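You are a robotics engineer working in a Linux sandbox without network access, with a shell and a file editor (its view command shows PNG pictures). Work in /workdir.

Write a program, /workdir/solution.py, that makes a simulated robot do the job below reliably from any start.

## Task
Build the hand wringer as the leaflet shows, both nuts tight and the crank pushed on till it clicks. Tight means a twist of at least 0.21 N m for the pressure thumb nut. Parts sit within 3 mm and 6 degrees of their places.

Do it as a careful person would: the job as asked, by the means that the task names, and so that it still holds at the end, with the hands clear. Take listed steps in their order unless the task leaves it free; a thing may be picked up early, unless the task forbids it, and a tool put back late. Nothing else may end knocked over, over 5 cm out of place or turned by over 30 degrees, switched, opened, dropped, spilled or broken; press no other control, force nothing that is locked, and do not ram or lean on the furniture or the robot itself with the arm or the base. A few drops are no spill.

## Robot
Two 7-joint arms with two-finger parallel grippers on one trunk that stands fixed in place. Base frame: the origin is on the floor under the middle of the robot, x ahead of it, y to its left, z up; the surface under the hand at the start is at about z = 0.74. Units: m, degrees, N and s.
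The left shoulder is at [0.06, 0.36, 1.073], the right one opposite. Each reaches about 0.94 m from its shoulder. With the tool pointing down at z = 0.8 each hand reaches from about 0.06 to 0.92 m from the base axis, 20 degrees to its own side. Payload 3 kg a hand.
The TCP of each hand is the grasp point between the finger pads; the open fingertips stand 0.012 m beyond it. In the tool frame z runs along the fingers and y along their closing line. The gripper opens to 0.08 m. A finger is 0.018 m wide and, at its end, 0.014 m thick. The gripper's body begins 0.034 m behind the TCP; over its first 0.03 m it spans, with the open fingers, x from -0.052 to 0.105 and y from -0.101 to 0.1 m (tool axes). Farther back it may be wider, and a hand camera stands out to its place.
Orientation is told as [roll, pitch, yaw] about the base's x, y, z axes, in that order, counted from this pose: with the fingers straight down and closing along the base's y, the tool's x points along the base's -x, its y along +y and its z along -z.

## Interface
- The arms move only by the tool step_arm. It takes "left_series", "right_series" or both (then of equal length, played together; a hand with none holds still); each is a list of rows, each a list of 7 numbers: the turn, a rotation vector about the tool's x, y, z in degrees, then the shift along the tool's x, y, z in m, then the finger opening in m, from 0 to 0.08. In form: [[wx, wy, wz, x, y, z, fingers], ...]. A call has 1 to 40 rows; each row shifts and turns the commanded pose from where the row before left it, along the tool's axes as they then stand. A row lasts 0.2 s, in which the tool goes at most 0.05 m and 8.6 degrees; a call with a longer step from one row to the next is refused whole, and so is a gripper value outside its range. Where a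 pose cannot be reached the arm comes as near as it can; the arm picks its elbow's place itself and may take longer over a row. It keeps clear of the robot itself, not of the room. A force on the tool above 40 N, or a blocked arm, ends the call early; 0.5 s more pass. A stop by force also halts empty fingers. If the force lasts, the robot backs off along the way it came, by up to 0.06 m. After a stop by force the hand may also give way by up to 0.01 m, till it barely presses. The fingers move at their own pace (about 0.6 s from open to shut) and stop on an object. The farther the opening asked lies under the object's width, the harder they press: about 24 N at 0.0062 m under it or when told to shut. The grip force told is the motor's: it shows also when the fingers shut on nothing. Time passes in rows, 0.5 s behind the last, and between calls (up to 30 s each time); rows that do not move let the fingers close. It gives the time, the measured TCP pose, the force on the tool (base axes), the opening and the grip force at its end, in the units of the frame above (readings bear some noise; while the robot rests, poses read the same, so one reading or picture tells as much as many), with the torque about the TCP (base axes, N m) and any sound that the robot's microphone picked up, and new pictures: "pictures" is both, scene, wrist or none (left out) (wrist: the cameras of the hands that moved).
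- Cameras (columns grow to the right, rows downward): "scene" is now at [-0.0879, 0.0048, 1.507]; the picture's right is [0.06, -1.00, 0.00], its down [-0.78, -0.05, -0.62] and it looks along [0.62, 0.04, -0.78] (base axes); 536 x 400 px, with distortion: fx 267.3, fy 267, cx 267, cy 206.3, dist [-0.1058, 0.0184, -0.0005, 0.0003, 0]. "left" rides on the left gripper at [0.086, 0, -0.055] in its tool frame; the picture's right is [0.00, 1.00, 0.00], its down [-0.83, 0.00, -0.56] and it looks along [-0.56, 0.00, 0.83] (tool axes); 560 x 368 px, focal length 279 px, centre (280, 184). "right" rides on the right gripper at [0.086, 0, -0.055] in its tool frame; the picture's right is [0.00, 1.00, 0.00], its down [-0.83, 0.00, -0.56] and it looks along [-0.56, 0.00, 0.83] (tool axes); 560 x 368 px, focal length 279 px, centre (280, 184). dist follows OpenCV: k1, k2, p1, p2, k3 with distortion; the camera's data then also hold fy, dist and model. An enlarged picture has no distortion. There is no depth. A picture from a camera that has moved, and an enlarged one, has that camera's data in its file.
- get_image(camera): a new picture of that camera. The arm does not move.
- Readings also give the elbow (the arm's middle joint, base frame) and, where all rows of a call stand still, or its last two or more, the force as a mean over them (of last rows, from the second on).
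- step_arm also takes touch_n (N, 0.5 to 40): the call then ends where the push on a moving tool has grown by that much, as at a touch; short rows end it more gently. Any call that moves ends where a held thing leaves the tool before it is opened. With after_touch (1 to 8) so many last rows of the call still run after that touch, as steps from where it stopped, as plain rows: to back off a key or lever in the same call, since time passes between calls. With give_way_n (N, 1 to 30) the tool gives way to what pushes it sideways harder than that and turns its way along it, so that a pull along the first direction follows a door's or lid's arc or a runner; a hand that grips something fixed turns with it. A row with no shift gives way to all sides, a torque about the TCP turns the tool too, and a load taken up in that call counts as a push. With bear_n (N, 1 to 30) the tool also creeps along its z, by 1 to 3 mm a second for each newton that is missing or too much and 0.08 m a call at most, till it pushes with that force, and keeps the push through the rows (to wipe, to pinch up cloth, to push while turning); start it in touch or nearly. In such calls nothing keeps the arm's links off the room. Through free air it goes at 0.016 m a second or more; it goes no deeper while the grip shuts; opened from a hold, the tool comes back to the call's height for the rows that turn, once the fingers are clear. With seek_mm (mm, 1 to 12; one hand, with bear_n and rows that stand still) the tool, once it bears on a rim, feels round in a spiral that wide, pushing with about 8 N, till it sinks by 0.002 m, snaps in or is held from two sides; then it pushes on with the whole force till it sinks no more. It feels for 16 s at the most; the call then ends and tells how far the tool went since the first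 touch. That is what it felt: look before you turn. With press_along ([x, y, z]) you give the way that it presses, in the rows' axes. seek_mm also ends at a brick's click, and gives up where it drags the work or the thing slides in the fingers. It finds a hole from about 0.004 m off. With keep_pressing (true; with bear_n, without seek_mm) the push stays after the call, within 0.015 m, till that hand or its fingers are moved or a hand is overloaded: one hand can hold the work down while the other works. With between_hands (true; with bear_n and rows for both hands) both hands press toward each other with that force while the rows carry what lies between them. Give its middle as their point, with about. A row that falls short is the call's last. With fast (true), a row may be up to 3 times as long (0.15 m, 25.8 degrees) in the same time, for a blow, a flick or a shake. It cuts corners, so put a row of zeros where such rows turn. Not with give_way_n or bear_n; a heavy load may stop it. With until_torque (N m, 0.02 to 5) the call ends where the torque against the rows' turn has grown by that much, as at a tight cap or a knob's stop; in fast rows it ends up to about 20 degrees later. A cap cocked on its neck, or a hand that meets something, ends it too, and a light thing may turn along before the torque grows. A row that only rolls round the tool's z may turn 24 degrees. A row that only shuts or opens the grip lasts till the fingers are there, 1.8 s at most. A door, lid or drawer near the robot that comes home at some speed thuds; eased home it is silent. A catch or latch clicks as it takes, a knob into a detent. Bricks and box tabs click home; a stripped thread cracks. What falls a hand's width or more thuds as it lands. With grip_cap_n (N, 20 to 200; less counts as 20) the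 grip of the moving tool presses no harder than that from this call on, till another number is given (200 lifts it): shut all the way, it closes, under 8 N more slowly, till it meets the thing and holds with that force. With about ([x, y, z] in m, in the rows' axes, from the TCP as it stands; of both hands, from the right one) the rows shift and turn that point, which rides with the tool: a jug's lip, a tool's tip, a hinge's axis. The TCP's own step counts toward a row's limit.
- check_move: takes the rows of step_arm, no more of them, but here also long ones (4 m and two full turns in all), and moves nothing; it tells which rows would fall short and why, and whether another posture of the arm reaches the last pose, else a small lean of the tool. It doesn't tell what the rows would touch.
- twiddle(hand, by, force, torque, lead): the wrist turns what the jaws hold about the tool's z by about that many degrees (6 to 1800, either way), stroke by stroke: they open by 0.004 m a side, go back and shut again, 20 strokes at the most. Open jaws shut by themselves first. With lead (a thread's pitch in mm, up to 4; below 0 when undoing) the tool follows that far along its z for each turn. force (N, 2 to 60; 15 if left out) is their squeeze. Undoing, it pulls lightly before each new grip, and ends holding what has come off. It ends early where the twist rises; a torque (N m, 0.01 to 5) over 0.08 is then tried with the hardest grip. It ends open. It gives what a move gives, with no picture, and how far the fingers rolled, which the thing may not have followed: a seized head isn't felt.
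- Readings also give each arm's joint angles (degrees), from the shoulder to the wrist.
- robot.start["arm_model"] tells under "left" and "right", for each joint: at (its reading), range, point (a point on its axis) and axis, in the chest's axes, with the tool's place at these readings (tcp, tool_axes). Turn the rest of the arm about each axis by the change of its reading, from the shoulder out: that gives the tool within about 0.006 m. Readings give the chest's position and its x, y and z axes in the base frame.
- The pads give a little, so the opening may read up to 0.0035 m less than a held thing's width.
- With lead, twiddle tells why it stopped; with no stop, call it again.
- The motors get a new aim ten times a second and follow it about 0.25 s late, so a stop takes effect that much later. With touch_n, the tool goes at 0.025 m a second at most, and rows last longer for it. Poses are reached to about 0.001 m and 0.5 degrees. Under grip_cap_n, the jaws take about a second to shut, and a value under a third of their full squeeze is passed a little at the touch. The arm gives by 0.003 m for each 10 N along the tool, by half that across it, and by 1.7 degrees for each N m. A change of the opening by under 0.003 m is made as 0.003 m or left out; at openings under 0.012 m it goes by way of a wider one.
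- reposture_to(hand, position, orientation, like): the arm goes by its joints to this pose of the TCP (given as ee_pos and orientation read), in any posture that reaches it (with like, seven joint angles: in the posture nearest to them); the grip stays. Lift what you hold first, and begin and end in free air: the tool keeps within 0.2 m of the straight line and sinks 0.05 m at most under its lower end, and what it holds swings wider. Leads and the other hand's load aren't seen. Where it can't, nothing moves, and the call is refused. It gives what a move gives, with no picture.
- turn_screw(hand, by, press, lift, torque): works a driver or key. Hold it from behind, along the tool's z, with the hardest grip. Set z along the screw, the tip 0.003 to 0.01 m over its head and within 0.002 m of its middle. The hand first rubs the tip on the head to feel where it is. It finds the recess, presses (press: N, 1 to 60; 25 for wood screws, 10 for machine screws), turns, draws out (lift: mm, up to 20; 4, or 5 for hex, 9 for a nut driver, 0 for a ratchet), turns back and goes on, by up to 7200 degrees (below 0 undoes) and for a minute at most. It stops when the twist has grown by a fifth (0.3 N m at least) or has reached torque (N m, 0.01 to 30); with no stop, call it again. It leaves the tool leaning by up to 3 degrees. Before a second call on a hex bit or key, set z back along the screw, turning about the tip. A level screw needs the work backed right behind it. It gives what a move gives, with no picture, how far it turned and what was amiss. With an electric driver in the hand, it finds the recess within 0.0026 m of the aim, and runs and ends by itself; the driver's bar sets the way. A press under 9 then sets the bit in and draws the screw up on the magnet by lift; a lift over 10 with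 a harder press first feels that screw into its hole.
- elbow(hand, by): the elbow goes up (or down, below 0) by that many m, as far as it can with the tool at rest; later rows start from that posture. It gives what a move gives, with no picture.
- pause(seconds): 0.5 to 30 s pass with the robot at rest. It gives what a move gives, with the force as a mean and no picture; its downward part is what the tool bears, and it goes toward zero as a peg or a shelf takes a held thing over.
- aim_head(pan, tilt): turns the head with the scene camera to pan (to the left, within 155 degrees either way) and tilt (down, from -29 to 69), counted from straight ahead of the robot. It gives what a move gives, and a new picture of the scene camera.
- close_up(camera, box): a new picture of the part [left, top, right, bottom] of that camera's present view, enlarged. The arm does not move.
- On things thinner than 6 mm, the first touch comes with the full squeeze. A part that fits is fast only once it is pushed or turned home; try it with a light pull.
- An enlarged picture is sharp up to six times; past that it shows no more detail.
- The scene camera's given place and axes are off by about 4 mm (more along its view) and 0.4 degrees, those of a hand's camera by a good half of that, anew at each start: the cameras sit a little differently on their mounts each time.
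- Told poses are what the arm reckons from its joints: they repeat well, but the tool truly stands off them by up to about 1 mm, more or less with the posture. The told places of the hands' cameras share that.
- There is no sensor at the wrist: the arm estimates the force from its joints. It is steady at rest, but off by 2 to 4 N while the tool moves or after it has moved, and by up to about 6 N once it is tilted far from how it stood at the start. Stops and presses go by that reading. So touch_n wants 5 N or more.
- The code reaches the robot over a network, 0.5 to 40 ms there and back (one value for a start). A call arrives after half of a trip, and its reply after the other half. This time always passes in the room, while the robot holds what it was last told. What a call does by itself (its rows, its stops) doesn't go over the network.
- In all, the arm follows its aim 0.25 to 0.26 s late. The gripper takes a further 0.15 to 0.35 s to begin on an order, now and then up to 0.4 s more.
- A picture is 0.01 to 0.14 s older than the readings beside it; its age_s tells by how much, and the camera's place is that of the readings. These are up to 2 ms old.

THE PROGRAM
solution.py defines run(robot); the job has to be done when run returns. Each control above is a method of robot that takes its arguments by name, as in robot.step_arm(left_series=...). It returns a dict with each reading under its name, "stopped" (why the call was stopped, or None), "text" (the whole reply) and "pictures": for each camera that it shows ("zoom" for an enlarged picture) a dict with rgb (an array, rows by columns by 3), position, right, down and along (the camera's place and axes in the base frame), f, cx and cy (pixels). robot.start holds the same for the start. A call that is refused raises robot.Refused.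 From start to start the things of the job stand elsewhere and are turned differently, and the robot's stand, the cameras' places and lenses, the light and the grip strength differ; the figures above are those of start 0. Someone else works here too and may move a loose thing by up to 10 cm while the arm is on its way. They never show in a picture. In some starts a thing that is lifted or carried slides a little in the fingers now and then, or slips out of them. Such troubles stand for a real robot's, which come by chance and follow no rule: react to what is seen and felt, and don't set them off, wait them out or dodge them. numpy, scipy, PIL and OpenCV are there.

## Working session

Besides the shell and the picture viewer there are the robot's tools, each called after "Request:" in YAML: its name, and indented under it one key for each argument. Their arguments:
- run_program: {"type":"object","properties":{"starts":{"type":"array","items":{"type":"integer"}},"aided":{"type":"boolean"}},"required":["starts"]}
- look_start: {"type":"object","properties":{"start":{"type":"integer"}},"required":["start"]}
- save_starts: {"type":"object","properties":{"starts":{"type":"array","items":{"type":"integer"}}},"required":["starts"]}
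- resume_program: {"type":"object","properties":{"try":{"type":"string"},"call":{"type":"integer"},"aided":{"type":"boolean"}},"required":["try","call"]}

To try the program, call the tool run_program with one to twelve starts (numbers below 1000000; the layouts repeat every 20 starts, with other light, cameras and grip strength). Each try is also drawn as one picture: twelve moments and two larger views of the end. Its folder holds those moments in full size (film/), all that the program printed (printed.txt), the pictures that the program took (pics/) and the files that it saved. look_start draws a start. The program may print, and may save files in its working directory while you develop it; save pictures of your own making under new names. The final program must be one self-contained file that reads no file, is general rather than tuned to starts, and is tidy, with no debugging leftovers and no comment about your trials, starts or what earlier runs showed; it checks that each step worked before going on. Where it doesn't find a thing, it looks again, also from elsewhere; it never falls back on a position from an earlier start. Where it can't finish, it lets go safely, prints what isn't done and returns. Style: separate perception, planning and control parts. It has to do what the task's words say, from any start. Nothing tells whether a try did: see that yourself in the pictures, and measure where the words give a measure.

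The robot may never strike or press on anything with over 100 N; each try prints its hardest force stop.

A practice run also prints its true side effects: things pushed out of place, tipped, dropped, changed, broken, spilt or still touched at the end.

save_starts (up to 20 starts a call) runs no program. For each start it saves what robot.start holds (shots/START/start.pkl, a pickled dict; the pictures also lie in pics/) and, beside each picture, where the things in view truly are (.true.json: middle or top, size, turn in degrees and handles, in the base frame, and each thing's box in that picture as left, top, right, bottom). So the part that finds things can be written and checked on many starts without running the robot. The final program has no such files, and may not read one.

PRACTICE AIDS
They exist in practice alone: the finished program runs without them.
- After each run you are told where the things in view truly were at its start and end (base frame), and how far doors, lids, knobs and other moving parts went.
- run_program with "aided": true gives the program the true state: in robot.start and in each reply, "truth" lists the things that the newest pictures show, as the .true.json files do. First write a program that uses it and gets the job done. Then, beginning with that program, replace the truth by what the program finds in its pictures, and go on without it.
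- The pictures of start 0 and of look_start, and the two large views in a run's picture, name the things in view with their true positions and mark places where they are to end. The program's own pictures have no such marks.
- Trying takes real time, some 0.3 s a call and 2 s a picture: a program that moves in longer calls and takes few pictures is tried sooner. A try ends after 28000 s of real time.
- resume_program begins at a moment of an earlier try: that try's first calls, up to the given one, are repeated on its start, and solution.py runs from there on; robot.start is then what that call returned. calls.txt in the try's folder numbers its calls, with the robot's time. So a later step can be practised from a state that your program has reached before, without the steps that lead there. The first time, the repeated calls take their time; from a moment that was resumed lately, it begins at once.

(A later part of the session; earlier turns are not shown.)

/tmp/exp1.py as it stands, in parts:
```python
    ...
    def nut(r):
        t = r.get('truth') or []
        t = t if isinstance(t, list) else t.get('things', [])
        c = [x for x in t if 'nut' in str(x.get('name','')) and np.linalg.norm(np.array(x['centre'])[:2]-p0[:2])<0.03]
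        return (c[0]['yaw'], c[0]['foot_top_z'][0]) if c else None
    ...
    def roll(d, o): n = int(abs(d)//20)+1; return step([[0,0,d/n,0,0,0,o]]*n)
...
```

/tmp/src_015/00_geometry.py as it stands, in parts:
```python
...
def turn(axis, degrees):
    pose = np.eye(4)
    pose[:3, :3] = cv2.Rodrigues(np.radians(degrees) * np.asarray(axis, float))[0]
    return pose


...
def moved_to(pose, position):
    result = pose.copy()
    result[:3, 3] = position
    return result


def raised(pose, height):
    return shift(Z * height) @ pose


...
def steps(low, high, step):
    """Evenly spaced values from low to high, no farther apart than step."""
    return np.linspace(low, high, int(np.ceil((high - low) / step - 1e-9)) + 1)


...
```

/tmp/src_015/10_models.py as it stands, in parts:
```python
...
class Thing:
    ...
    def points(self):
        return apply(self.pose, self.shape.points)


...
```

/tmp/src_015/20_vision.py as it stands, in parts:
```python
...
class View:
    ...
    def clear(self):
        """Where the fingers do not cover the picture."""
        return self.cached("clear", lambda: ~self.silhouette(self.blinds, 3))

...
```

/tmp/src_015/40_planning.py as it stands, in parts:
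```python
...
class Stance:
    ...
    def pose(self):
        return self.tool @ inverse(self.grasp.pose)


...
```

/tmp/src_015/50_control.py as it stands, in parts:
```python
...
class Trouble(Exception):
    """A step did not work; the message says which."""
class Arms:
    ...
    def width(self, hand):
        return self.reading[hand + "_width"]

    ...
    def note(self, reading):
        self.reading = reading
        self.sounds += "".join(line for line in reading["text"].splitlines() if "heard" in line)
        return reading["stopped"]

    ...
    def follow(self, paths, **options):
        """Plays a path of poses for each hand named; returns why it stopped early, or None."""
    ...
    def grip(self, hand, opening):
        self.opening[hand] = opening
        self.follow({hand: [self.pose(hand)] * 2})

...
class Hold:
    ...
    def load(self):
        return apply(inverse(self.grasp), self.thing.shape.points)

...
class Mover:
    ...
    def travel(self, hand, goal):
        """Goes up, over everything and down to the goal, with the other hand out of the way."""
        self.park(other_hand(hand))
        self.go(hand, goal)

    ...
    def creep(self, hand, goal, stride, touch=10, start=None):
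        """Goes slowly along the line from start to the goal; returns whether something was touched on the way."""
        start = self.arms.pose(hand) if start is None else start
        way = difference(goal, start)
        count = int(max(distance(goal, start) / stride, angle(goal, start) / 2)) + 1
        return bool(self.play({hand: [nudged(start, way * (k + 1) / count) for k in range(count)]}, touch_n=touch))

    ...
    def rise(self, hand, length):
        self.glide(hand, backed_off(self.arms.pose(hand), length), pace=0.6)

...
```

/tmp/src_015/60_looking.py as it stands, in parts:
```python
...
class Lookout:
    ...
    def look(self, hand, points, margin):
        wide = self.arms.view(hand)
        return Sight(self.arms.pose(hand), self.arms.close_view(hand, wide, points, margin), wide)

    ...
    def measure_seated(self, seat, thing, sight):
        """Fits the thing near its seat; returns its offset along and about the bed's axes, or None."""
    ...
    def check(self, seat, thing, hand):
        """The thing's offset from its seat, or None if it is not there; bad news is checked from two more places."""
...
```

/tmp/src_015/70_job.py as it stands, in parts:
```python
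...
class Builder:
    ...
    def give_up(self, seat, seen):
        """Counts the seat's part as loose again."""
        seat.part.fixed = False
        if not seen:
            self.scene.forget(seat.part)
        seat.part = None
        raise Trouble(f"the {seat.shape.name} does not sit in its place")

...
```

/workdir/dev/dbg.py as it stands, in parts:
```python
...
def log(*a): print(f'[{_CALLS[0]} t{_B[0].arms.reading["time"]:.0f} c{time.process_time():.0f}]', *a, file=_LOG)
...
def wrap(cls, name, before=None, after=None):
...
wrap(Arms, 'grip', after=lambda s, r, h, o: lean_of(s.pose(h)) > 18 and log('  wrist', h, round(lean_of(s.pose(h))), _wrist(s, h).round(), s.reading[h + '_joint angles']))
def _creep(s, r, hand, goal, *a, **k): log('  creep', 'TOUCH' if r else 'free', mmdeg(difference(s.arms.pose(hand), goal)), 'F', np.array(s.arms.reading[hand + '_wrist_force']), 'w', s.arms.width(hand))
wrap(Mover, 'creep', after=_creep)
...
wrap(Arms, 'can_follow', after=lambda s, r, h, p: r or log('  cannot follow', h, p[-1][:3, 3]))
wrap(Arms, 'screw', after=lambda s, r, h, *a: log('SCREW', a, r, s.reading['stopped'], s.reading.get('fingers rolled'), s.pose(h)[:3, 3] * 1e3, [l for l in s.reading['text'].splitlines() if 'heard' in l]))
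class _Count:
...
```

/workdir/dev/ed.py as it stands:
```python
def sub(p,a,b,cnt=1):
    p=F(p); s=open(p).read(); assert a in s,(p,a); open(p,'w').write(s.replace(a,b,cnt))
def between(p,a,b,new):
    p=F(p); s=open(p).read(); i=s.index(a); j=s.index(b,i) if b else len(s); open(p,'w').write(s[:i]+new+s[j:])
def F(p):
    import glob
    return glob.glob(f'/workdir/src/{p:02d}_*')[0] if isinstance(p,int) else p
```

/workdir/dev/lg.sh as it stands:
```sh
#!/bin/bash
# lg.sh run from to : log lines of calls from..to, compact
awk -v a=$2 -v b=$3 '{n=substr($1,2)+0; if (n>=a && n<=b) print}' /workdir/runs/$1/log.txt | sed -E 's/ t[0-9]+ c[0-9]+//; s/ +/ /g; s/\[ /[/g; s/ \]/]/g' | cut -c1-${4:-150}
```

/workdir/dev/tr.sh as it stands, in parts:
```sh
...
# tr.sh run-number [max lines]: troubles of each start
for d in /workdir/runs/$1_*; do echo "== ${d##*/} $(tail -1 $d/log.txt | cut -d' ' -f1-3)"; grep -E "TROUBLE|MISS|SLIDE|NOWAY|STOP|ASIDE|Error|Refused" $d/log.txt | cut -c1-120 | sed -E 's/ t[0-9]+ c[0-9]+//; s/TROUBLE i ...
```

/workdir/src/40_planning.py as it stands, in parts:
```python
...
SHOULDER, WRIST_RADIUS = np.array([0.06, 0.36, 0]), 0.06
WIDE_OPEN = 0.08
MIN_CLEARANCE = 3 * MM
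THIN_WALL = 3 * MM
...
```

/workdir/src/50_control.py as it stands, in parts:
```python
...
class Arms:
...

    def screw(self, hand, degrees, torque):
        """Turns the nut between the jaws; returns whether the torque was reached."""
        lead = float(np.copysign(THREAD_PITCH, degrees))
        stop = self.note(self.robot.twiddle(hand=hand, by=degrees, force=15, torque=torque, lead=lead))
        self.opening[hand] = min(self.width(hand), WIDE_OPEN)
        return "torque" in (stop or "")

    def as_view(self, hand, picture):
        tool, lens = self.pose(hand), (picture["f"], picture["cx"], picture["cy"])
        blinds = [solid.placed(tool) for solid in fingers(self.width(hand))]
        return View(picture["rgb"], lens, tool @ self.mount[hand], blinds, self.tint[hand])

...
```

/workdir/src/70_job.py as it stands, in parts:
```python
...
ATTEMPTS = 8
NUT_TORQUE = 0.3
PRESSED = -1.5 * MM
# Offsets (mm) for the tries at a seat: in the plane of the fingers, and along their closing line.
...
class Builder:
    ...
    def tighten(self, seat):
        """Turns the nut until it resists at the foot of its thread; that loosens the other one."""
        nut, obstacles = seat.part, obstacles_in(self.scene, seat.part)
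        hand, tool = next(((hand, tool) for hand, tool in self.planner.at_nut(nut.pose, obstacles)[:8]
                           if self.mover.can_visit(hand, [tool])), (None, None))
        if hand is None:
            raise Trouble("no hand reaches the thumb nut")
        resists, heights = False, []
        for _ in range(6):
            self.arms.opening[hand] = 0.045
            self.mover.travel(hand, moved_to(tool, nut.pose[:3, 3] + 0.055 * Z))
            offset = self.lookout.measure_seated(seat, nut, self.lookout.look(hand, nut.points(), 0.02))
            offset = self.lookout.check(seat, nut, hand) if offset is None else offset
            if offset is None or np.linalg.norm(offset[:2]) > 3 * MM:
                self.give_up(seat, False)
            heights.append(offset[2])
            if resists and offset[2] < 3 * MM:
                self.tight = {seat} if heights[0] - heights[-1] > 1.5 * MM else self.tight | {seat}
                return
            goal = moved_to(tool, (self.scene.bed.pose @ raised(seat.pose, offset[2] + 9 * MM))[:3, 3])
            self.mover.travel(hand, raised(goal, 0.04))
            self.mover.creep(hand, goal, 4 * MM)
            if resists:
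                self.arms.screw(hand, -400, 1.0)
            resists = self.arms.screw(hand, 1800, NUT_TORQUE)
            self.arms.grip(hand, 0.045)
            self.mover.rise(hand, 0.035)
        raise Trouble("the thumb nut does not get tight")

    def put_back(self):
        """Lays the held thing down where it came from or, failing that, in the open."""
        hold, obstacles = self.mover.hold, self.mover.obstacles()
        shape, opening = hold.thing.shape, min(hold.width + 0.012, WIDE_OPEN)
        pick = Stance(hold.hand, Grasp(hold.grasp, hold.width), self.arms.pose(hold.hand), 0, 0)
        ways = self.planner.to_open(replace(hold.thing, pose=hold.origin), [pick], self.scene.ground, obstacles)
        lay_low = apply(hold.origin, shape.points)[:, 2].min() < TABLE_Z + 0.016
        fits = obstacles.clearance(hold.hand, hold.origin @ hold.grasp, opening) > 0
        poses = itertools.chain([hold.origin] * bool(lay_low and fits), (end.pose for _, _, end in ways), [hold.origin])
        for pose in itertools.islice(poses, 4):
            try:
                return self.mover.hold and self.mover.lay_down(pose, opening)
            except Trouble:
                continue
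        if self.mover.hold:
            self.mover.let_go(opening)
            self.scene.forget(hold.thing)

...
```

```bash
cd /workdir && cat > /tmp/p.py <<'EOF'
exec(open('/workdir/dev/ed.py').read())
between(50, "    def screw(self", "    def as_view", '''    def roll(self, hand, degrees):
        """Turns the tool about its own axis."""
        self.follow({hand: [self.pose(hand) @ turn(Z, degrees * share) for share in steps(0, 1, 20 / (abs(degrees) + 1))[1:]]})

    def screw(self, hand, degrees, squeeze, torque):
        """Turns the nut between the jaws and unwinds the open hand; returns whether the torque was reached."""
        model, before = self.robot.start["arm_model"][hand], self.reading[hand + "_joint angles"][-1]
        lead = float(np.copysign(THREAD_PITCH, degrees))
        stop = self.note(self.robot.twiddle(hand=hand, by=degrees, force=squeeze, torque=torque, lead=lead))
        self.grip(hand, NUT_OPENING)
        sense = np.sign(np.dot(model["axis"][-1], model["tool_axes"][2]))
        self.roll(hand, sense * (before - self.reading[hand + "_joint angles"][-1]))
        return "torque" in (stop or "")

    def wring(self, hand):
        """One stroke with the hardest grip; returns how far the jaws were heaved by the nut's corners slipping past."""
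        self.roll(hand, -30)
        self.grip(hand, 0.0)
        widths = [self.width(hand)]
        for _ in range(9):
            self.roll(hand, 7)
            widths.append(self.width(hand))
        self.grip(hand, NUT_OPENING)
        self.roll(hand, -33)
        return np.ptp(widths)

''')
sub(40, "WIDE_OPEN = 0.08\n", "WIDE_OPEN, NUT_OPENING = 0.08, 0.045\n")
between(70, "        resists, heights = False, []", "    def put_back", '''        resists, heights = False, []
        for _ in range(8):
            self.arms.opening[hand] = NUT_OPENING
            self.mover.travel(hand, moved_to(tool, nut.pose[:3, 3] + 0.055 * Z))
            offset = self.lookout.measure_seated(seat, nut, self.lookout.look(hand, nut.points(), 0.02))
            offset = self.lookout.check(seat, nut, hand) if offset is None else offset
            if offset is None or np.linalg.norm(offset[:2]) > 3 * MM:
                self.give_up(seat, False)
            heights.append(offset[2])
            if resists and offset[2] < 3 * MM:
                self.tight = {seat} if heights[0] - heights[-1] > 1.5 * MM else self.tight | {seat}
                return
            goal = moved_to(tool, (self.scene.bed.pose @ raised(seat.pose, offset[2] + 9 * MM))[:3, 3])
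            self.mover.travel(hand, raised(goal, 0.04))
            self.mover.creep(hand, goal, 4 * MM)
            if resists:
                self.arms.screw(hand, -400, LIGHT_SQUEEZE, 1.0)
            resists = self.run_down(hand, offset[2] + resists * THREAD_PITCH * MM)
            self.mover.rise(hand, 0.035)
        raise Trouble("the thumb nut does not get tight")

    def run_down(self, hand, height):
        """Turns the nut in the jaws down from that height; returns whether it then withstands the hardest grip."""
        if height > 6 * MM:
            felt = self.arms.screw(hand, 900, LIGHT_SQUEEZE, NUT_TORQUE)
        else:
            felt = self.arms.screw(hand, 360 * (max(0.0, height) / MM / THREAD_PITCH + 1), HARD_SQUEEZE, NUT_TORQUE)
        return all(self.arms.wring(hand) > (0.25 if felt else 0.45) * MM for _ in range(3))

''')
sub(70, "NUT_TORQUE = 0.3\n", "NUT_TORQUE, LIGHT_SQUEEZE, HARD_SQUEEZE = 0.24, 15, 40\n")
sub('/workdir/dev/dbg.py', "wrap(Arms, 'screw', after=lambda s, r, h, *a: log('SCREW', a, r, s.reading['stopped'], s.reading.get('fingers rolled'), s.pose(h)[:3, 3] * 1e3, [l for l in s.reading['text'].splitlines() if 'heard' in l]))",
'''_TW = []
def _noted(s, r, reading):
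    if 'fingers rolled' in reading: log('SCREW', reading['stopped'], reading.get('fingers rolled'), reading.get('strokes'), [l for l in reading['text'].splitlines() if 'heard' in l])
wrap(Arms, 'note', after=_noted)
wrap(Arms, 'roll', after=lambda s, r, h, d: _TW.append(s.reading[h + '_torque'][2]))
wrap(Arms, 'wring', before=lambda s, h: _TW.clear(), after=lambda s, r, h: log('WRING', round(r * 1e3, 2), 'T', np.array(_TW), s.pose(h)[:3, 3] * 1e3))''')
sub('/workdir/dev/dbg.py', "def _creep(", "wrap(Mover, 'take', after=lambda s, r, st, t: log('  grip force', s.arms.reading[st.hand + '_finger_force'], 'w', s.arms.width(st.hand)))\ndef _creep(")
EOF
python /tmp/p.py; dev/lg.sh 015_start45 590 720 170 | grep -v "creep free" | head -70
```

```text
[590] k138 measure_hold topba s=0.81 n=127 [0.19 -0.02 -0.14 0.04 0.3 -0.01]
[590] held [0.5 -0.36 0.21 0.13 0.07 -0.05]
[590] k139 find_bed bedbe s=0.00 n=0 [0. 0. 0. 0. 0. 0.]
[592] feed topba True to 5.0 at 7.0 off [0.39 -0.13 -0.26 -0.17 0.77 0.26]
[593] creep TOUCH [-0.19 -0.1 1.73 -0.05 0.61 -0.12] F [1.2 -0.4 0.] w 0.0537
[593] feed topba True to -1.5 at 0.0 off [0.61 -0.07 -0.06 -0.26 0.17 0.14]
[599] k140 find_bed bedbe s=0.82 n=309 [-0.42 0.34 0.03 -0.05 0.09 0.01]
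[599] k141 SEATED topba end 0 s=0.95 [0.84 -0.08 -0.07 0.07 -0.02 0.14]
[604] k142 recognise thunu -> thunu q=0.97 [465.73 175.85 747.2] d [-1.13 -0.38 0.2 0. 0.02 -0.] flat
[605] WAY advance left pick [0.47 0.18 0.76] yaw -61 lean 0 open 0.049 w 0.029 cost 0.3 end [0.74 0.2 0.89] yaw -76 lean 0 open 0.049 cost 0.5
[609] k143 confirm thunu s=0.82 n=216 [-0.12 0.03 0.24 0.03 -0.04 -0.]
[615] k144 measure_hold thunu s=0.87 n=169 [0.26 -0.41 -0.19 0.07 0.08 -0.]
[615] held [0.03 -0.41 -0.04 0.07 0.01 -0.]
[616] STOP stopped in row 4 (left hand): the held thing left the tool; the commanded pose is now the measured one
[616] TROUBLE in advance : the thumb nut left the fingers
[616] recover None
[624] k145 recognise thunu -> thunu q=0.89 [492.74 72.04 747.09] d [-1.34 -0.13 0.09 0.03 0.02 0.] flat
[625] WAY advance left pick [0.49 0.07 0.76] yaw -102 lean 0 open 0.049 w 0.029 cost 0.4 end [0.56 0.12 0.89] yaw -61 lean 0 open 0.049 cost 0.4
[629] k146 confirm thunu s=0.84 n=216 [-0.09 -0. 0.29 0.02 0.07 0.]
[635] k147 measure_hold thunu s=0.88 n=169 [0.16 -0.41 -0.24 0.04 0.1 0.]
[635] held [-0.03 -0.4 -0.11 0.04 0.02 0.]
[638] k148 measure_hold thunu s=0.86 n=171 [-0.07 -0.01 0.04 -0.02 -0.08 -0.]
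[638] held [-0.07 -0.41 -0.08 0.02 -0.01 0.]
[638] k149 find_bed bedbe s=0.85 n=305 [-0.31 0.57 0.2 -0.01 0.11 -0.07]
[641] k150 measure_hold thunu s=0.86 n=170 [0.33 0.02 -0.19 -0.04 0.23 0.]
[641] held [-0.01 -0.39 -0.11 -0.01 0.03 -0.]
[641] k151 find_bed bedbe s=0.82 n=305 [0.11 -0.04 0.29 0.03 0.09 0.01]
[643] feed thunu True to 10.5 at 11.3 off [0.11 0.04 0. -0.18 -0.07 0.39]
[644] creep TOUCH [0.01 -0. 2.17 -0. 0. -0.1] F [1. 0.3 2.4] w 0.0291
[645] feed thunu True to 6.0 at 8.2 off [0.1 0.05 0. -0.18 -0.07 0.39]
[669] k152 stock cracr:1.12 thunu:1.05 missing []
[675] k153 recognise thunu -> thunu q=0.79 [418.87 144.02 747.1] d [-3.02 -2.98 0.1 -179.98 -0.01 -0.01] flat
[680] k154 recognise thunu -> thunu q=0.79 [419.3 143.88 747.16] d [0.59 -0.44 0.16 0. 0.03 0.] flat
[685] k155 recognise thunu -> thunu q=0.78 [419.09 143.68 747.1] d [-0.08 -0.42 0.1 -0.01 0.03 0.] flat
[685] TROUBLE in advance : the thumb nut is not where it was seen
[685] recover None
[710] k156 stock cracr:1.08 missing ['thunu']
```

```bash
cd /workdir && cat dev/kshow.py; python dev/kshow.py 015_start45 145 153 154 155; python - <<'EOF'
import pickle,glob,numpy as np
for k in (145,153,154):
    d=pickle.load(open(glob.glob(f'/workdir/runs/015_start45/k{k}_*')[0],'rb')); print(d['pose'][:3,2].round(2), d['prior'][:3,2].round(2))
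EOF
grep -h "recognise" runs/015_*/log.txt | awk '{print $6, $9}' | sed 's/q=//' | sort | awk '{a[$1]=a[$1]" "$2} END {for (k in a) print k, a[k]}' | cut -c1-260
```

```text
# kshow.py run_dir k1 k2 ... -> /tmp/k.png ; overlays of the kept fits
exec(open('/workdir/dev/lib.py').read())
SH={s.name:s for s in list(KIT)+[LEAFLET]}
def kload(run,k):
    f=glob.glob(f'/workdir/runs/{run}/k{int(k):03d}_*')[0]; d=pickle.load(open(f,'rb'))
    d['views']=[View(cv2.imdecode(p['png'],1),p['lens'],p['camera'],[Solid(*b) for b in p['blinds']],p['tint']) for p in d['views']]
    if 'shape' in d: d['shape']=SH[d['shape']]
    d['others']=[Solid(*o) for o in d.get('others',[])]; d['name']=os.path.basename(f)[:-4]
    return d
if __name__=='__main__':
    ims=[]
    for a in sys.argv[2:]:
        k=a.rstrip('wpn'); d=kload(sys.argv[1],k); v=d['views'][-1 if 'w' in a else 0]
        im=overlay(v,[] if 'n' in a else [(d['shape'],d['prior' if 'p' in a else 'pose'])],zoom=1.4,crop=False,others=d['others'])
        cv2.putText(im,d['name']+a[len(k):],(5,18),0,0.6,(0,0,255),2); ims.append(im)
    sheet(ims,'/tmp/k.png')
[ 0. -0.  1.] [ 0. -0.  1.]
[ 0.  0. -1.] [0. 0. 1.]
[-0.  0. -1.] [ 0. -0. -1.]
thunu  0.04 0.78 0.79 0.79 0.87 0.88 0.89 0.89 0.90 0.95 0.97 0.97 0.98 1.05 1.08 1.08 1.11 1.11 1.12 1.12 1.12 1.12 1.12 1.15 1.15
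topbl  0.19 0.89 0.91 0.91 0.92 0.94 0.95 0.95 0.95 0.96 0.96 0.97 0.97 0.98 0.98 1.03 1.03 1.07 1.09 1.12 1.12 1.13 1.13 1.15 1.16 1.16 1.16 1.17 1.17 1.18 1.19 1.19 1.19 1.19 1.20 1.20 1.20 1.21
dritr  1.07 1.09 1.13 1.13 1.13 1.14 1.15 1.15 1.15 1.18 1.18 1.19 1.20 1.21 1.24 1.24 1.25
topba  1.10 1.10 1.12 1.14 1.15 1.15 1.16 1.19 1.19
cracr  1.05 1.05 1.05 1.05 1.05 1.06 1.06 1.06 1.07 1.07 1.07
rubbu  1.15 1.15 1.16 1.17 1.18 1.19 1.19 1.20 1.20 1.20 1.20 1.21 1.21 1.21 1.21 1.22 1.22 1.22 1.22
midbl  0.84 0.92 0.98 0.99 1.04 1.05 1.09 1.10 1.12 1.12 1.15 1.15 1.15 1.15 1.16 1.16 1.16 1.17 1.17 1.17 1.18 1.18 1.18 1.18 1.21 1.21
lowbl  0.82 0.92 0.93 0.94 0.97 0.98 0.99 0.99 1.00 1.01 1.02 1.02 1.02 1.04 1.05 1.08 1.09 1.09 1.09 1.09 1.13 1.14
redro  1.03 1.06 1.06 1.07 1.07 1.08 1.08 1.09 1.09 1.11
crero  0.95 0.96 0.96 0.97 1.01 1.02 1.02 1.05 1.06 1.08 1.11 1.12 1.12 1.12 1.12
```

View /tmp/k.png

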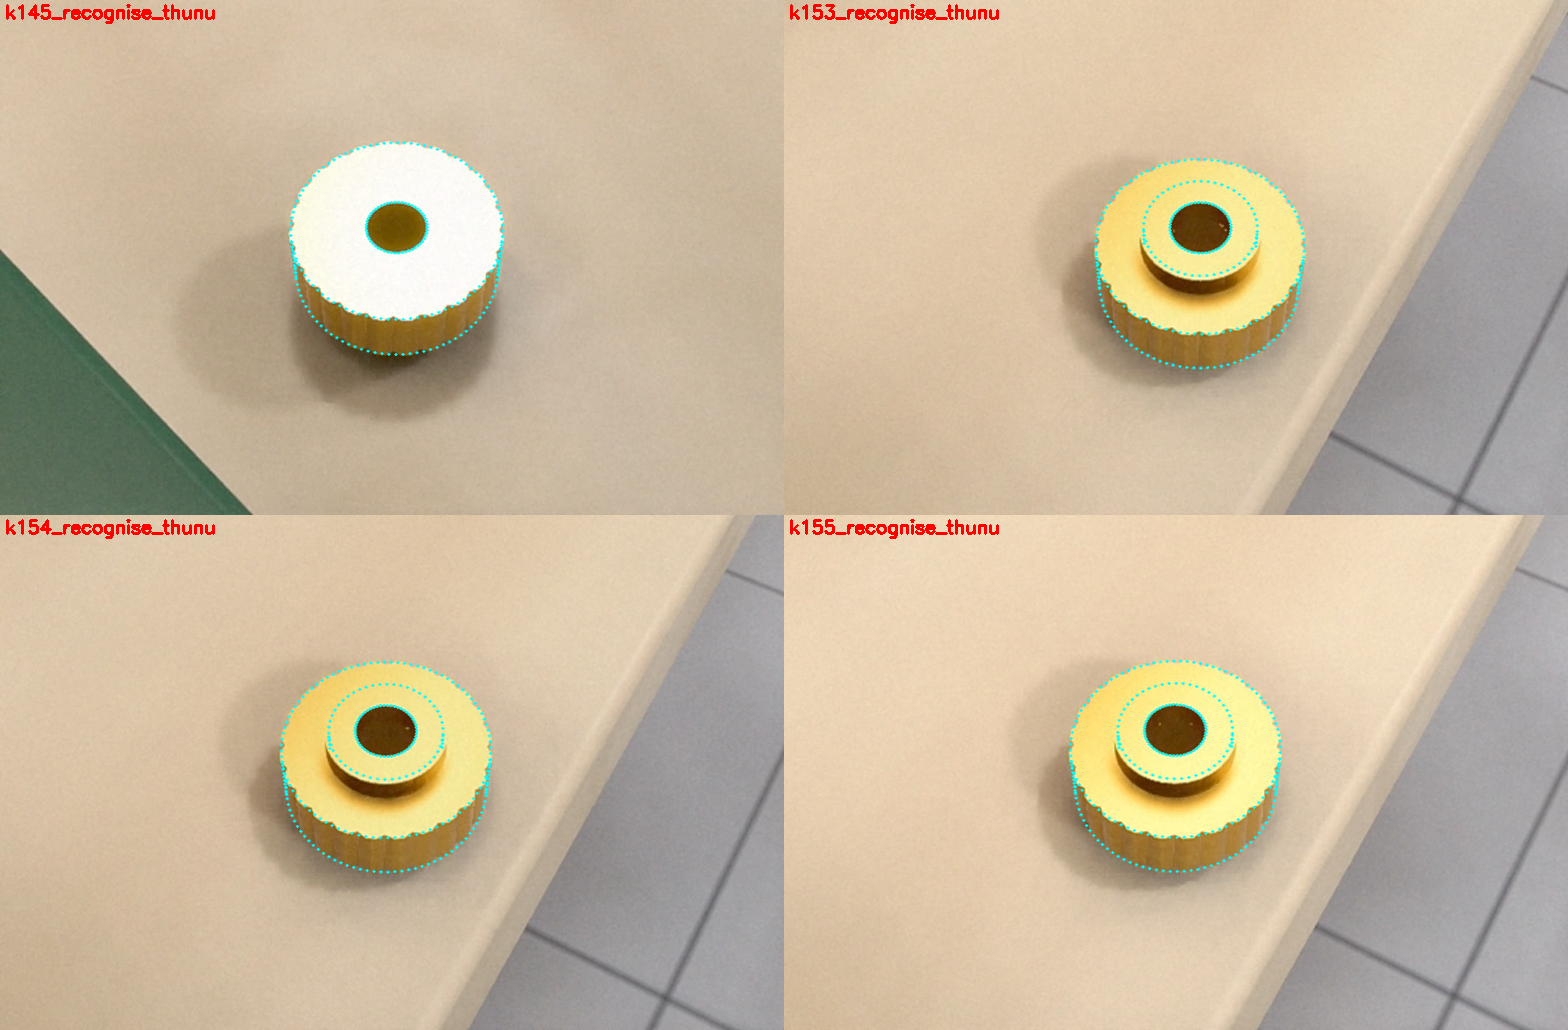

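```bash
cd /workdir && dev/lg.sh 015_start51 110 480 150 | grep -vE "creep free|find_bed|wrist|measure_hold|confirm" | head -110
```

```text
[110] feed lowbl True to 108.0 at 108.1 off [0.2 0.29 -0. 0.04 0.23 0.06]
[111] feed lowbl True to 60.0 at 60.6 off [0.07 0.04 -0. 0.04 0.23 0.06]
[118] k031 SEATED lowbl end -1 s=0.81 [-0.05 -0.03 0.02 0.04 0.35 0.23]
[123] k032 recognise dritr -> dritr q=1.15 [685.33 -84.63 756.81] d [-1.31 -0.77 0.31 0.05 -0.11 0.05] flat
[123] NOWAY advance
[124] WAY relay right pick [0.69 -0.08 0.77] yaw 90 lean 15 open 0.076 w 0.056 cost 0.8 end [0.61 0.08 0.76] yaw 120 lean 15 open 0.076 cost 0.8
[134] held [0.62 -0.31 0.39 0.01 0.03 -0.01]
[146] k035 recognise dritr -> dritr q=1.18 [614.89 74.84 747.41] d [-0.43 -0.16 -0.45 0.12 -0.12 -0.04] flat
[147] WAY advance left pick [0.62 0.07 0.76] yaw -60 lean 15 open 0.076 w 0.056 cost 0.8 end [0.72 0.2 0.78] yaw -41 lean 15 open 0.076 cost 0.8
[156] held [0.11 0.34 0.05 -0.01 -0.05 0.04]
[159] held [0.29 0.36 0.15 -0.03 0.05 0.11]
[162] held [0.19 0.42 -0.03 0. -0.05 0.06]
[164] feed dritr True to 2.5 at 2.2 off [-0.43 0.46 -0.02 0.31 -0.19 0.43]
[165] creep TOUCH [0.2 -0.1 2.31 0.02 -0.42 0.02] F [-1.1 0.6 -0.8] w 0.0553
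[165] feed dritr True to -1.5 at 0.8 off [-0.64 0.41 0.01 0.02 0.11 0.45]
[172] k043 SEATED dritr end 0 s=0.78 [-0.97 -0.86 0.16 -0.57 -0.02 0.23]
[177] k044 recognise crero -> crero q=1.12 [765.36 -132.58 767.67] d [-1.24 0.12 0.67 0.07 0. -0.17] flat
[177] NOWAY advance
[178] WAY relay right pick [0.77 -0.12 0.77] yaw 90 lean 15 open 0.056 w 0.036 cost 1.1 end [0.64 0.08 0.76] yaw 150 lean 15 open 0.056 cost 1.0
[187] held [0.14 -0.31 0.09 0.08 0.01 -0.31]
[198] k047 recognise crero -> crero q=0.95 [641.77 67.94 758.44] d [-3.98 -6.5 -0.24 -0.06 -0.09 -0.2] flat
[199] WAY advance left pick [0.63 0.07 0.76] yaw -210 lean 15 open 0.056 w 0.036 cost 2.2 end [0.72 0.2 0.8] yaw -41 lean 15 open 0.056 cost 0.9
[209] held [-0.09 0.42 0.05 -0. -0. 0.01]
[212] held [-0.18 0.36 0.01 -0. 0.05 0.02]
[215] held [-0.18 0.38 -0.01 -0.01 0.08 0.03]
[217] feed crero True to 2.5 at 4.2 off [-0.93 -0.82 0.12 -0.11 0.88 -0.24]
[218] creep TOUCH [-0.09 -0.4 5.51 -0.07 0.06 0.12] F [-1.2 -0.2 -0.5] w 0.0354
[219] creep TOUCH [0.21 -0.1 5.31 0.2 0.09 -0.02] F [-0.9 1.6 -1.1] w 0.0354
[219] feed crero False to -1.5 at 3.8 off [-1.34 -0.51 0.09 -0.11 0.68 -0.14]
[225] k057 SEATED crero end 0 s=0.60 [-1.26 -0.15 2.38 0. 0.26 -0.94]
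[230] k059 SEATED crero end 0 s=0.49 [-0.83 -0.12 2. 0.01 0.51 0.56]
[235] k060 recognise midbl -> midbl q=1.18 [608.57 452.55 767.04] d [0.04 0.09 0.04 -0.01 -0.17 -0.03] flat
[236] WAY advance left pick [0.61 0.45 0.79] yaw 4 lean 0 open 0.038 w 0.018 cost 0.3 end [0.79 0.15 0.83] yaw -131 lean 0 open 0.038 cost 0.4
[245] held [-0.02 0.41 -0.1 -0.5 -0. 0.08]
[248] held [-0.14 0.54 -0.19 -0.49 0.06 0.02]
[251] held [-0.12 0.53 -0.17 -0.48 0.04 0.05]
[253] feed midbl True to 70.0 at 70.3 off [0.27 0.63 0. 0.05 -0.07 0.1]
[254] feed midbl True to 26.3 at 25.8 off [-0.14 0.43 0. 0.05 -0.07 0.1]
[261] k068 SEATED midbl end -1 s=0.82 [-0.18 -0.25 7.91 0.81 -0.87 -0.01]
[265] k070 SEATED midbl end -1 s=0.83 [0.04 0.09 7.02 0.14 -1.26 -0.16]
[269] k072 SEATED midbl end -1 s=0.81 [-0.2 -0.02 7.75 0.38 -1.14 -0.09]
[269] TROUBLE in advance : the middle bearing block does not sit in its place
[269] recover None
[276] k073 recognise midbl -> midbl q=1.16 [598.06 -102.81 767.19] d [-1.95 0.9 0.19 -0.08 -0.14 -0.33] flat
[277] WAY advance left pick [0.6 -0.1 0.79] yaw -0 lean 0 open 0.038 w 0.018 cost 0.5 end [0.79 0.15 0.83] yaw -131 lean 0 open 0.038 cost 0.4
[286] held [-0.17 0.39 -0.14 -0.11 0.01 0.]
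[289] held [-0.32 0.44 -0.29 -0.09 0.05 0.05]
[292] held [-0.32 0.41 -0.28 -0.04 0.05 0.11]
[294] feed midbl True to 70.0 at 70.4 off [-0.2 0.15 -0. 0.25 0.28 0.12]
[295] creep TOUCH [-0.34 -0.32 18.02 0.11 0.05 0.12] F [0.1 1.2 2.4] w 0.0175
[296] creep TOUCH [0.18 0.11 17.82 0. 0. 0.] F [-0.3 1.5 3.3] w 0.0175
[296] feed midbl False to 26.3 at 44.1 off [-0.66 0.26 0. -0.05 -0.12 0.12]
[303] k081 SEATED midbl end -1 s=0.85 [-0.74 -0.68 39.97 -0. -0.02 -0.4]
[307] k083 SEATED midbl end -1 s=0.84 [-0.46 0.23 43.94 -0.56 -0.64 -0.18]
[311] k085 SEATED midbl end -1 s=0.87 [-0.49 0.31 44.11 -0.67 -0.61 -0.07]
[311] TROUBLE in advance : the middle bearing block does not sit in its place
[311] recover None
[318] k086 recognise midbl -> midbl q=0.84 [786.02 145.27 860.01] d [0.42 -0.5 3.93 0.6 -0.68 0.48] LEAN
[319] WAY advance left pick [0.79 0.15 0.88] yaw -131 lean 1 open 0.038 w 0.018 cost 0.5 end [0.79 0.15 0.83] yaw -131 lean 0 open 0.038 cost 0.4
[328] held [0.07 0.35 0.2 0.25 -0.11 0.1]
[332] held [0.08 0.35 0.17 0.26 -0.09 0.12]
[335] held [0.06 0.35 0.16 0.32 -0.08 0.12]
[337] feed midbl True to 70.0 at 70.9 off [0.04 -0.09 -0. 0.18 0.01 -0.02]
[338] creep TOUCH [-0.29 -0. 17.8 0.39 -0.34 -0.02] F [1.5 0.9 0.2] w 0.0175
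[339] creep TOUCH [-0.03 0. 17.8 0. 0. 0.] F [2.3 1.1 1.2] w 0.0175
[339] feed midbl False to 26.3 at 44.1 off [-0.4 0.18 0. -0.52 0.01 -0.02]
[346] k094 SEATED midbl end -1 s=0.85 [-0.57 -0.6 43.72 0.03 0.05 0.83]
[350] k096 SEATED midbl end -1 s=0.80 [-0.31 0.2 43.54 -0.45 -0.33 -0.18]
[354] k098 SEATED midbl end -1 s=0.94 [0.3 -0.18 8.51 -0. -0.09 -0.]
[354] TROUBLE in advance : the middle bearing block does not sit in its place
[354] recover None
[361] k099 recognise midbl -> midbl q=0.98 [785.53 145.71 823.37] d [-0.29 0.32 -0.06 1.31 0.7 -0.05] LEAN
[362] WAY advance left pick [0.78 0.14 0.84] yaw -131 lean 11 open 0.038 w 0.018 cost 0.9 end [0.63 0.27 0.84] yaw -131 lean 10 open 0.038 cost 0.8
[372] recover midbl
[373] TEXT heard: thud
[387] k104 recognise midbl -> midbl q=1.05 [683.01 84.19 757.86] d [7.83 9.09 1.65 -0.2 -0.05 -2.38] flat
[388] WAY advance left pick [0.68 0.08 0.78] yaw -105 lean 0 open 0.038 w 0.018 cost 0.3 end [0.78 0.15 0.83] yaw -131 lean 0 open 0.038 cost 0.4
[398] held [-0.16 0.32 -0.18 0.4 -0.03 0.13]
[401] held [-0.21 0.29 -0.26 0.53 -0.03 0.11]
[404] held [-0.19 0.28 -0.26 0.55 -0.02 0.14]
[406] feed midbl True to 70.0 at 70.3 off [-0.47 0.05 0. 0.1 -0.08 -0.26]
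[407] creep TOUCH [-0.18 0.14 -0.65 -0.02 0.13 -0.26] F [-2.1 -1.5 1.6] w 0.0175
[407] feed midbl True to 26.3 at 25.6 off [-0.38 0.01 0. 0.1 -0.08 -0.26]
[414] k112 SEATED midbl end -1 s=0.71 [0.28 -0.05 0.2 -0.01 -0.42 -1.48]
[418] k113 recognise midbl -> midbl q=0.92 [785.1 144.92 822.91] d [0.23 -1.32 -1.78 1.54 -0.17 -1.44] LEAN
[419] WAY advance left pick [0.78 0.14 0.84] yaw -133 lean 11 open 0.038 w 0.018 cost 0.9 end [0.64 0.27 0.84] yaw -131 lean 10 open 0.038 cost 0.8
[429] held [0.08 0.29 0.23 0.44 0.02 -0.44]
[432] held [0.16 0.27 0.41 0.6 -0.12 -0.37]
[435] held [0.18 0.26 0.42 0.6 -0.13 -0.36]
[437] feed midbl True to 70.0 at 70.3 off [-0.05 -0.12 -0.01 -0.21 -0.02 -0.34]
[438] feed midbl True to 26.3 at 26.5 off [-0.01 -0.27 -0.01 -0.2 -0.02 0.16]
[445] k121 SEATED midbl end 1 s=0.83 [-0.09 -0.14 -0.2 0.29 0.08 0.11]
[449] k122 recognise redro -> redro q=1.08 [771.38 501.28 767.31] d [-0.57 0.33 0.31 0.05 0. -0.09] flat
[450] WAY advance left pick [0.77 0.49 0.77] yaw -86 lean 15 open 0.056 w 0.036 cost 0.9 end [0.72 0.2 0.84] yaw -41 lean 15 open 0.056 cost 0.9
[459] held [0.11 0.38 0.12 -0.04 -0. 0.13]
[462] held [0.13 0.41 0.14 -0.03 0. 0.1]
[465] held [0.07 0.46 0.07 -0.02 -0.03 0.06]
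[467] feed redro True to 2.5 at 3.5 off [-0.08 0.12 0.03 0.29 0.21 -0.13]
[468] creep TOUCH [0. -0. 4.55 0.16 -0.4 0.3] F [-0.4 1.5 0.] w 0.0354
[469] feed redro True to -1.5 at 2.4 off [-0.02 -0.09 0.12 -0.1 0.81 0.07]
[475] k130 SEATED redro end 0 s=0.54 [0.41 0.43 3. 0. 0.3 -0.38]
[479] k132 SEATED redro end 0 s=0.48 [-1.15 0.88 -1.22 -0. 0.12 -0.31]
[479] SLIDE redro 1.15
[480] WAY slide left pick [0.72 0.2 0.83] yaw -41 lean 15 open 0.056 w 0.036 cost 0.9 end [0.72 0.2 0.83] yaw -41 lean 15 open 0.056 cost 0.9
```

```bash
cd /workdir && grep -hE -B3 "left the fingers|has slid|does not show between" runs/01[345]_*/log.txt | sed -E 's/ t[0-9]+ c[0-9]+//; s/ +/ /g' | cut -c1-130 | grep -v "measure_hold [a-z]* s=0.[789]"; echo; for d in runs/01[45]_*; do grep -E "feed (crero|redro) (True|False) to -1.5|SEATED (crero|redro)|SLIDE" $d/log.txt | sed -E 's/^\[[0-9]+ t[0-9]+ c[0-9]+\]//; s/ +/ /g; s/k[0-9]+ SEATED//; s/end 0//; s/to -1.5//; s/\[ /[/' | awk '{ if ($1=="feed") printf "\n%s F %s x%s |", $2, $5, $7; else if ($1=="SLIDE") printf " SL %s", $3; else printf " %s x%s z%s t%s;", $2,$3,$5,$7 }' | sed "s/^\(.\)/${d##*_start} \1/"; done | cut -c1-200
```

```text
[256] creep free [ 0.04 -0.21 0.61 -0.15 -0.16 0.44] F [-0.4 -2.3 1.3] w 0.0384
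[263] k073 measure_hold midbl s=0.35 n=196 [ 6.46 0.53 -7.24 -0.13 15.3 0.14]
[263] TROUBLE in advance : the middle bearing block does not show between the fingers
--
[279] creep free [ 0.64 0.64 0.63 -0.04 -0.07 -0.32] F [ 0.7 -2.3 0.4] w 0.0382
[286] k077 measure_hold midbl s=0.37 n=195 [ 6.69 0.52 -7.91 -0.08 14.58 0.08]
[286] TROUBLE in advance : the middle bearing block does not show between the fingers
--
[302] creep free [ 0.27 -0.23 -0.21 0. -0.16 0.06] F [ 0.9 -1.8 0.2] w 0.0376
[309] k081 measure_hold midbl s=0.36 n=198 [ 7.37 0.29 -7.5 -0.26 13.22 0.21]
[309] TROUBLE in advance : the middle bearing block does not show between the fingers
--
[325] creep free [ 0.03 -0.44 -0.25 0.08 -0.09 -0.16] F [ 0.9 -2.3 1.6] w 0.0376
[332] k085 measure_hold midbl s=0.42 n=197 [ 6.92 0.79 -8.28 0.04 13.59 -0.58]
[332] TROUBLE in advance : the middle bearing block does not show between the fingers
--
[348] creep free [ 0.48 0.07 -0.45 0.19 0.03 -0.17] F [-0.1 -2.4 1.2] w 0.0382
[355] k089 measure_hold midbl s=0.28 n=197 [ 0.31 0.2 0.4 -0.05 -0.27 0.02]
[355] TROUBLE in advance : the middle bearing block does not show between the fingers
--
[371] creep free [ 0. -0.03 0.12 0.07 0.16 0.11] F [ 0.3 -1.7 0.6] w 0.038
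[378] k093 measure_hold midbl s=0.31 n=194 [ 6.04 0.04 -6.57 0. 15.31 0.1 ]
[378] TROUBLE in advance : the middle bearing block does not show between the fingers
--
[394] creep free [-0.45 0.14 -0.51 -0.28 0.18 0.2 ] F [ 0. -1.6 0.8] w 0.038
[401] k097 measure_hold midbl s=0.27 n=198 [ 0.47 0.28 0.12 -0.09 0.17 0.08]
[401] TROUBLE in advance : the middle bearing block does not show between the fingers
--
[509] creep free [ 0.15 0.07 1.03 -0.42 -0.03 0.41] F [ 0.3 -1.4 0.6] w 0.0378
[516] k128 measure_hold topbl s=0.45 n=155 [-8.65 0.86 7.85 0.26 -4.75 0.27]
[516] TROUBLE in advance : the top bearing block does not show between the fingers
--
[790] recover rubbu
[792] STOP stopped in row 21 (left hand): the held thing left the tool; the commanded pose is now the measured one
[792] TEXT heard: thud
[792] TROUBLE in lay_down : the rubber buffer left the fingers
--
[321] recover lowbl
[324] STOP stopped in row 6 (left hand): the held thing left the tool; the commanded pose is now the measured one
[324] TEXT heard: thud
[324] TROUBLE in lay_down : the lower bearing block left the fingers
--
[534] k138 confirm lowbl s=0.77 n=241 [ 0.07 0.44 -0.66 0.27 -0.41 -0.13]
[536] creep free [-0.31 -0.29 0.2 0.17 -0.21 -0.16] F [1. 1.1 1.6] w 0.0736
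[538] STOP stopped in row 3 (left hand): the held thing left the tool; the commanded pose is now the measured one
[538] TROUBLE in advance : the lower bearing block left the fingers
--
[134] creep free [ 0.47 0.28 0.37 0.15 -0.25 0.24] F [ 0.9 -0.4 -1.3] w 0.0375
[142] k036 measure_hold lowbl s=0.43 n=211 [-7.45 0.46 -6.13 0.27 15.73 -0.06]
[142] TROUBLE in advance : the lower bearing block does not show between the fingers
--
[166] k040 measure_hold lowbl s=0.49 n=211 [-8.42 0.54 -7.82 -0.29 15.71 0.26]
[166] k041 find_bed bedbe s=0.76 n=523 [-0.57 -0.72 -2.73 0.04 -0.1 0.58]
[169] k042 measure_hold lowbl s=0.35 n=206 [ 1.45 0.36 6.76 -0.13 -4.69 0.26]
[169] TROUBLE in advance : the lower bearing block does not show between the fingers
--
[409] creep free [0.95 1.13 0.38 0.3 0.36 0.06] F [2.3 1.3 3. ] w 0.0735
[414] STOP stopped in row 4 (right hand): the held thing left the tool; the commanded pose is now the measured one
[414] TROUBLE in advance : the lower bearing block left the fingers
--
[564] held [ 0.23 0.13 4.74 0.17 14.68 0.13]
[564] TROUBLE in advance : the top bar has slid in the fingers
--
[63] held [ 0.09 0.4 0.25 0.17 -0.03 -0.08]
[64] STOP stopped in row 4 (left hand): the held thing left the tool; the commanded pose is now the measured one
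[64] TROUBLE in advance : the lower bearing block left the fingers
--
[259] held [ 0.03 -0.1 -0.06 0.13 -0.02 -0.02]
[262] held [-0.16 -0.17 9.17 0.48 -1.44 -0.01]
[262] TROUBLE in advance : the middle bearing block has slid in the fingers
--
[351] held [-0.25 0.3 -0.28 0.09 -0.06 0.11]
[352] STOP stopped in row 8 (left hand): the held thing left the tool; the commanded pose is now the measured one
[352] TEXT heard: thud
[352] TROUBLE in advance : the top bearing block left the fingers
--
[329] creep free [-0.44 0.37 -0.4 -0.11 0.13 0.06] F [-1.5 0.2 2.9] w 0.0379
[330] creep free [ 0.07 -0.58 0.7 -0.11 0.03 0.06] F [0.6 0.4 1.8] w 0.0379
[332] STOP stopped in row 3 (left hand): the held thing left the tool; the commanded pose is now the measured one
[332] TROUBLE in advance : the middle bearing block left the fingers
--
[615] held [ 0.03 -0.41 -0.04 0.07 0.01 -0. ]
[616] STOP stopped in row 4 (left hand): the held thing left the tool; the commanded pose is now the measured one
[616] TROUBLE in advance : the thumb nut left the fingers
--
[449] held [-0.4 0.04 -0.14 -0.02 -0.12 -0.02]
[450] STOP stopped in row 10 (right hand): the held thing left the tool; the commanded pose is now the measured one
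[450] TEXT heard: thud
[450] TROUBLE in advance : the rubber buffer left the fingers
--
[560] held [-0.13 0.24 0.08 0.02 -0.01 -0. ]
[561] STOP stopped in row 10 (left hand): the held thing left the tool; the commanded pose is now the measured one
[561] TROUBLE in advance : the thumb nut left the fingers
--
[372] k101 measure_hold midbl s=0.33 n=204 [ 2.09 1.13 -6.67 -0.31 -1.55 -0.14]
[372] k102 measure_hold midbl s=0.42 n=200 [ 1.86 1.11 -0.56 -1.17 -1.43 0.33]
[372] k103 measure_hold midbl s=0.39 n=192 [-0.17 -0.15 0.1 -0.42 -0.14 0.3 ]
[372] TROUBLE in measure_hold : the middle bearing block does not show between the fingers


40 crero F 1.0 x[-0.5 | s=0.81 x[-0.62 z0.42 t0.07;
40 redro F 0.6 x[0.78 | s=0.66 x[-0.18 z0.79 t-0.6;
42 crero F -0.4 x[-0.19 | s=0.86 x[-1.21 z2.43 t1.15; SL 1.21 s=0.80 x[0.31 z-0.03 t0.;
42 redro F 0.5 x[-0.05 | s=0.87 x[-0.56 z0.01 t-0.01;
43 crero F 1.1 x[-0.31 | s=0.77 x[-0.29 z0.47 t0.07;
43 redro F 0.4 x[0.48 | s=0.83 x[1.47 z-0.02 t-0.13; SL -1.47 s=0.82 x[-0.22 z-0.11 t-0.11;
46 crero F 3.5 x[0.63 | s=0.80 x[1.21 z2.58 t-1.06; SL -1.21 s=0.78 x[-0.76 z0.05 t0.09; SL 0.76 s=0.80 x[0.46 z0.02 t0.12;
46 redro F 0.6 x[-0.52 | s=0.80 x[-1.33 z-0.07 t0.04; SL 1.33 s=0.83 x[0.73 z-0.08 t0.01; SL -0.73 s=0.81 x[-0.03 z-0.02 t-0.03;
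47 crero F 0.8 x[-0.53 | s=0.77 x[-0.75 z0.57 t-0.11; SL 0.75 s=0.75 x[0.35 z0.53 t-0.05;
47 redro F 0.5 x[0.18 | s=0.85 x[0.79 z0.32 t0.05; SL -0.79 s=0.86 x[-1.09 z0.22 t0.04; SL 1.09 s=0.83 x[-0.15 z-0.05 t-0.17;
41 crero F 4.0 x[0.78 | s=0.42 xNone z t; s=0.88 x[0.17 z5.37 t-0.88; s=0.69 x[0.91 z4.63 t-0.45; SL -0.91 s=0.78 x[1.31 z0.45 t0.06; SL -1.31 s=0.78 x[-0.09 z0.52 t0.1;
41 redro F 0.8 x[-0.52 | s=0.85 x[0.22 z-0.12 t-0.1;
42 crero F 0.1 x[0.03 | s=0.84 x[-0.65 z0.05 t0.06;
42 redro F 0.3 x[-0.51 | s=0.87 x[-0.51 z0.26 t-0.01;
44 crero F 1.4 x[-0.54 | s=0.74 x[-0.39 z0.61 t-0.07;
44 redro F 0.9 x[-0.11 | s=0.81 x[-0.33 z-0.77 t0.12;
45 crero F 0.9 x[-0.61 | s=0.77 x[0.07 z0.79 t-0.06;
45 redro F 0.5 x[-0.26 | s=0.86 x[-0.89 z0.06 t0.01;
48 crero F 0.7 x[-0.16 | s=0.71 x[-0.29 z0.41 t-0.19;
48 redro F 0.2 x[0.6 | s=0.88 x[1.5 z-0.37 t0.18; SL -1.5 s=0.88 x[-0.91 z-0.71 t-0.19; SL 0.91 s=0.88 x[0.89 z-0.57 t-0.18;
49 crero F 3.6 x[-0.33 | s=0.79 x[-1.59 z2.37 t1.14; s=0.78 x[-1.4 z3.15 t0.93; s=0.84 x[-0.38 z4.92 t1.71; SL 1.59 s=0.77 x[0.52 z-0.11 t-0.1;
49 redro F 0.6 x[-0.11 | s=0.86 x[-0.59 z-0.29 t0.01;
50 crero F 0.7 x[-1.41 | s=0.82 x[-0.58 z0.5 t0.04;
50 redro F 0.4 x[-0.42 | s=0.87 x[-0.11 z-0.12 t-0.05;
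51 crero F 3.8 x[-1.34 | s=0.60 x[-1.26 z2.38 t0.26; s=0.49 x[-0.83 z2. t0.51;
51 redro F 2.4 x[-0.02 | s=0.54 x[0.41 z3. t0.3; s=0.48 x[-1.15 z-1.22 t0.12; SL 1.15 s=0.69 x[-0.28 z-1.85 t0.36; SL 1.2 SL 1.2 SL 1.2 SL 1.2 SL 1.2 SL 1.2 SL 1.2 SL 1.2 SL 1.2 SL 1.2 SL 1.2 SL 1.2 S
52 crero F 1.3 x[-0.54 | s=0.79 x[-0.92 z0.75 t0.06; SL 0.92 s=0.81 x[0.3 z0.34 t0.;
52 redro F 3.1 x[1.05 | s=0.62 x[1.06 z3.24 t-0.37; s=0.83 x[1.92 z2.32 t-1.24; s=0.89 x[0.32 z5.73 t-0.45; SL -1.92 s=0.89 x[-0.5 z-0.2 t-0.08;
53 crero F 0.9 x[-0.28 | s=0.78 x[0.03 z-0.04 t-0.11;
53 redro F 0.8 x[0.58 | s=0.85 x[0.62 z0.17 t0.01;
```

```bash
cd /workdir && python dev/kshow.py 015_start51 57 59 130 132
```

```text
(no output)
```

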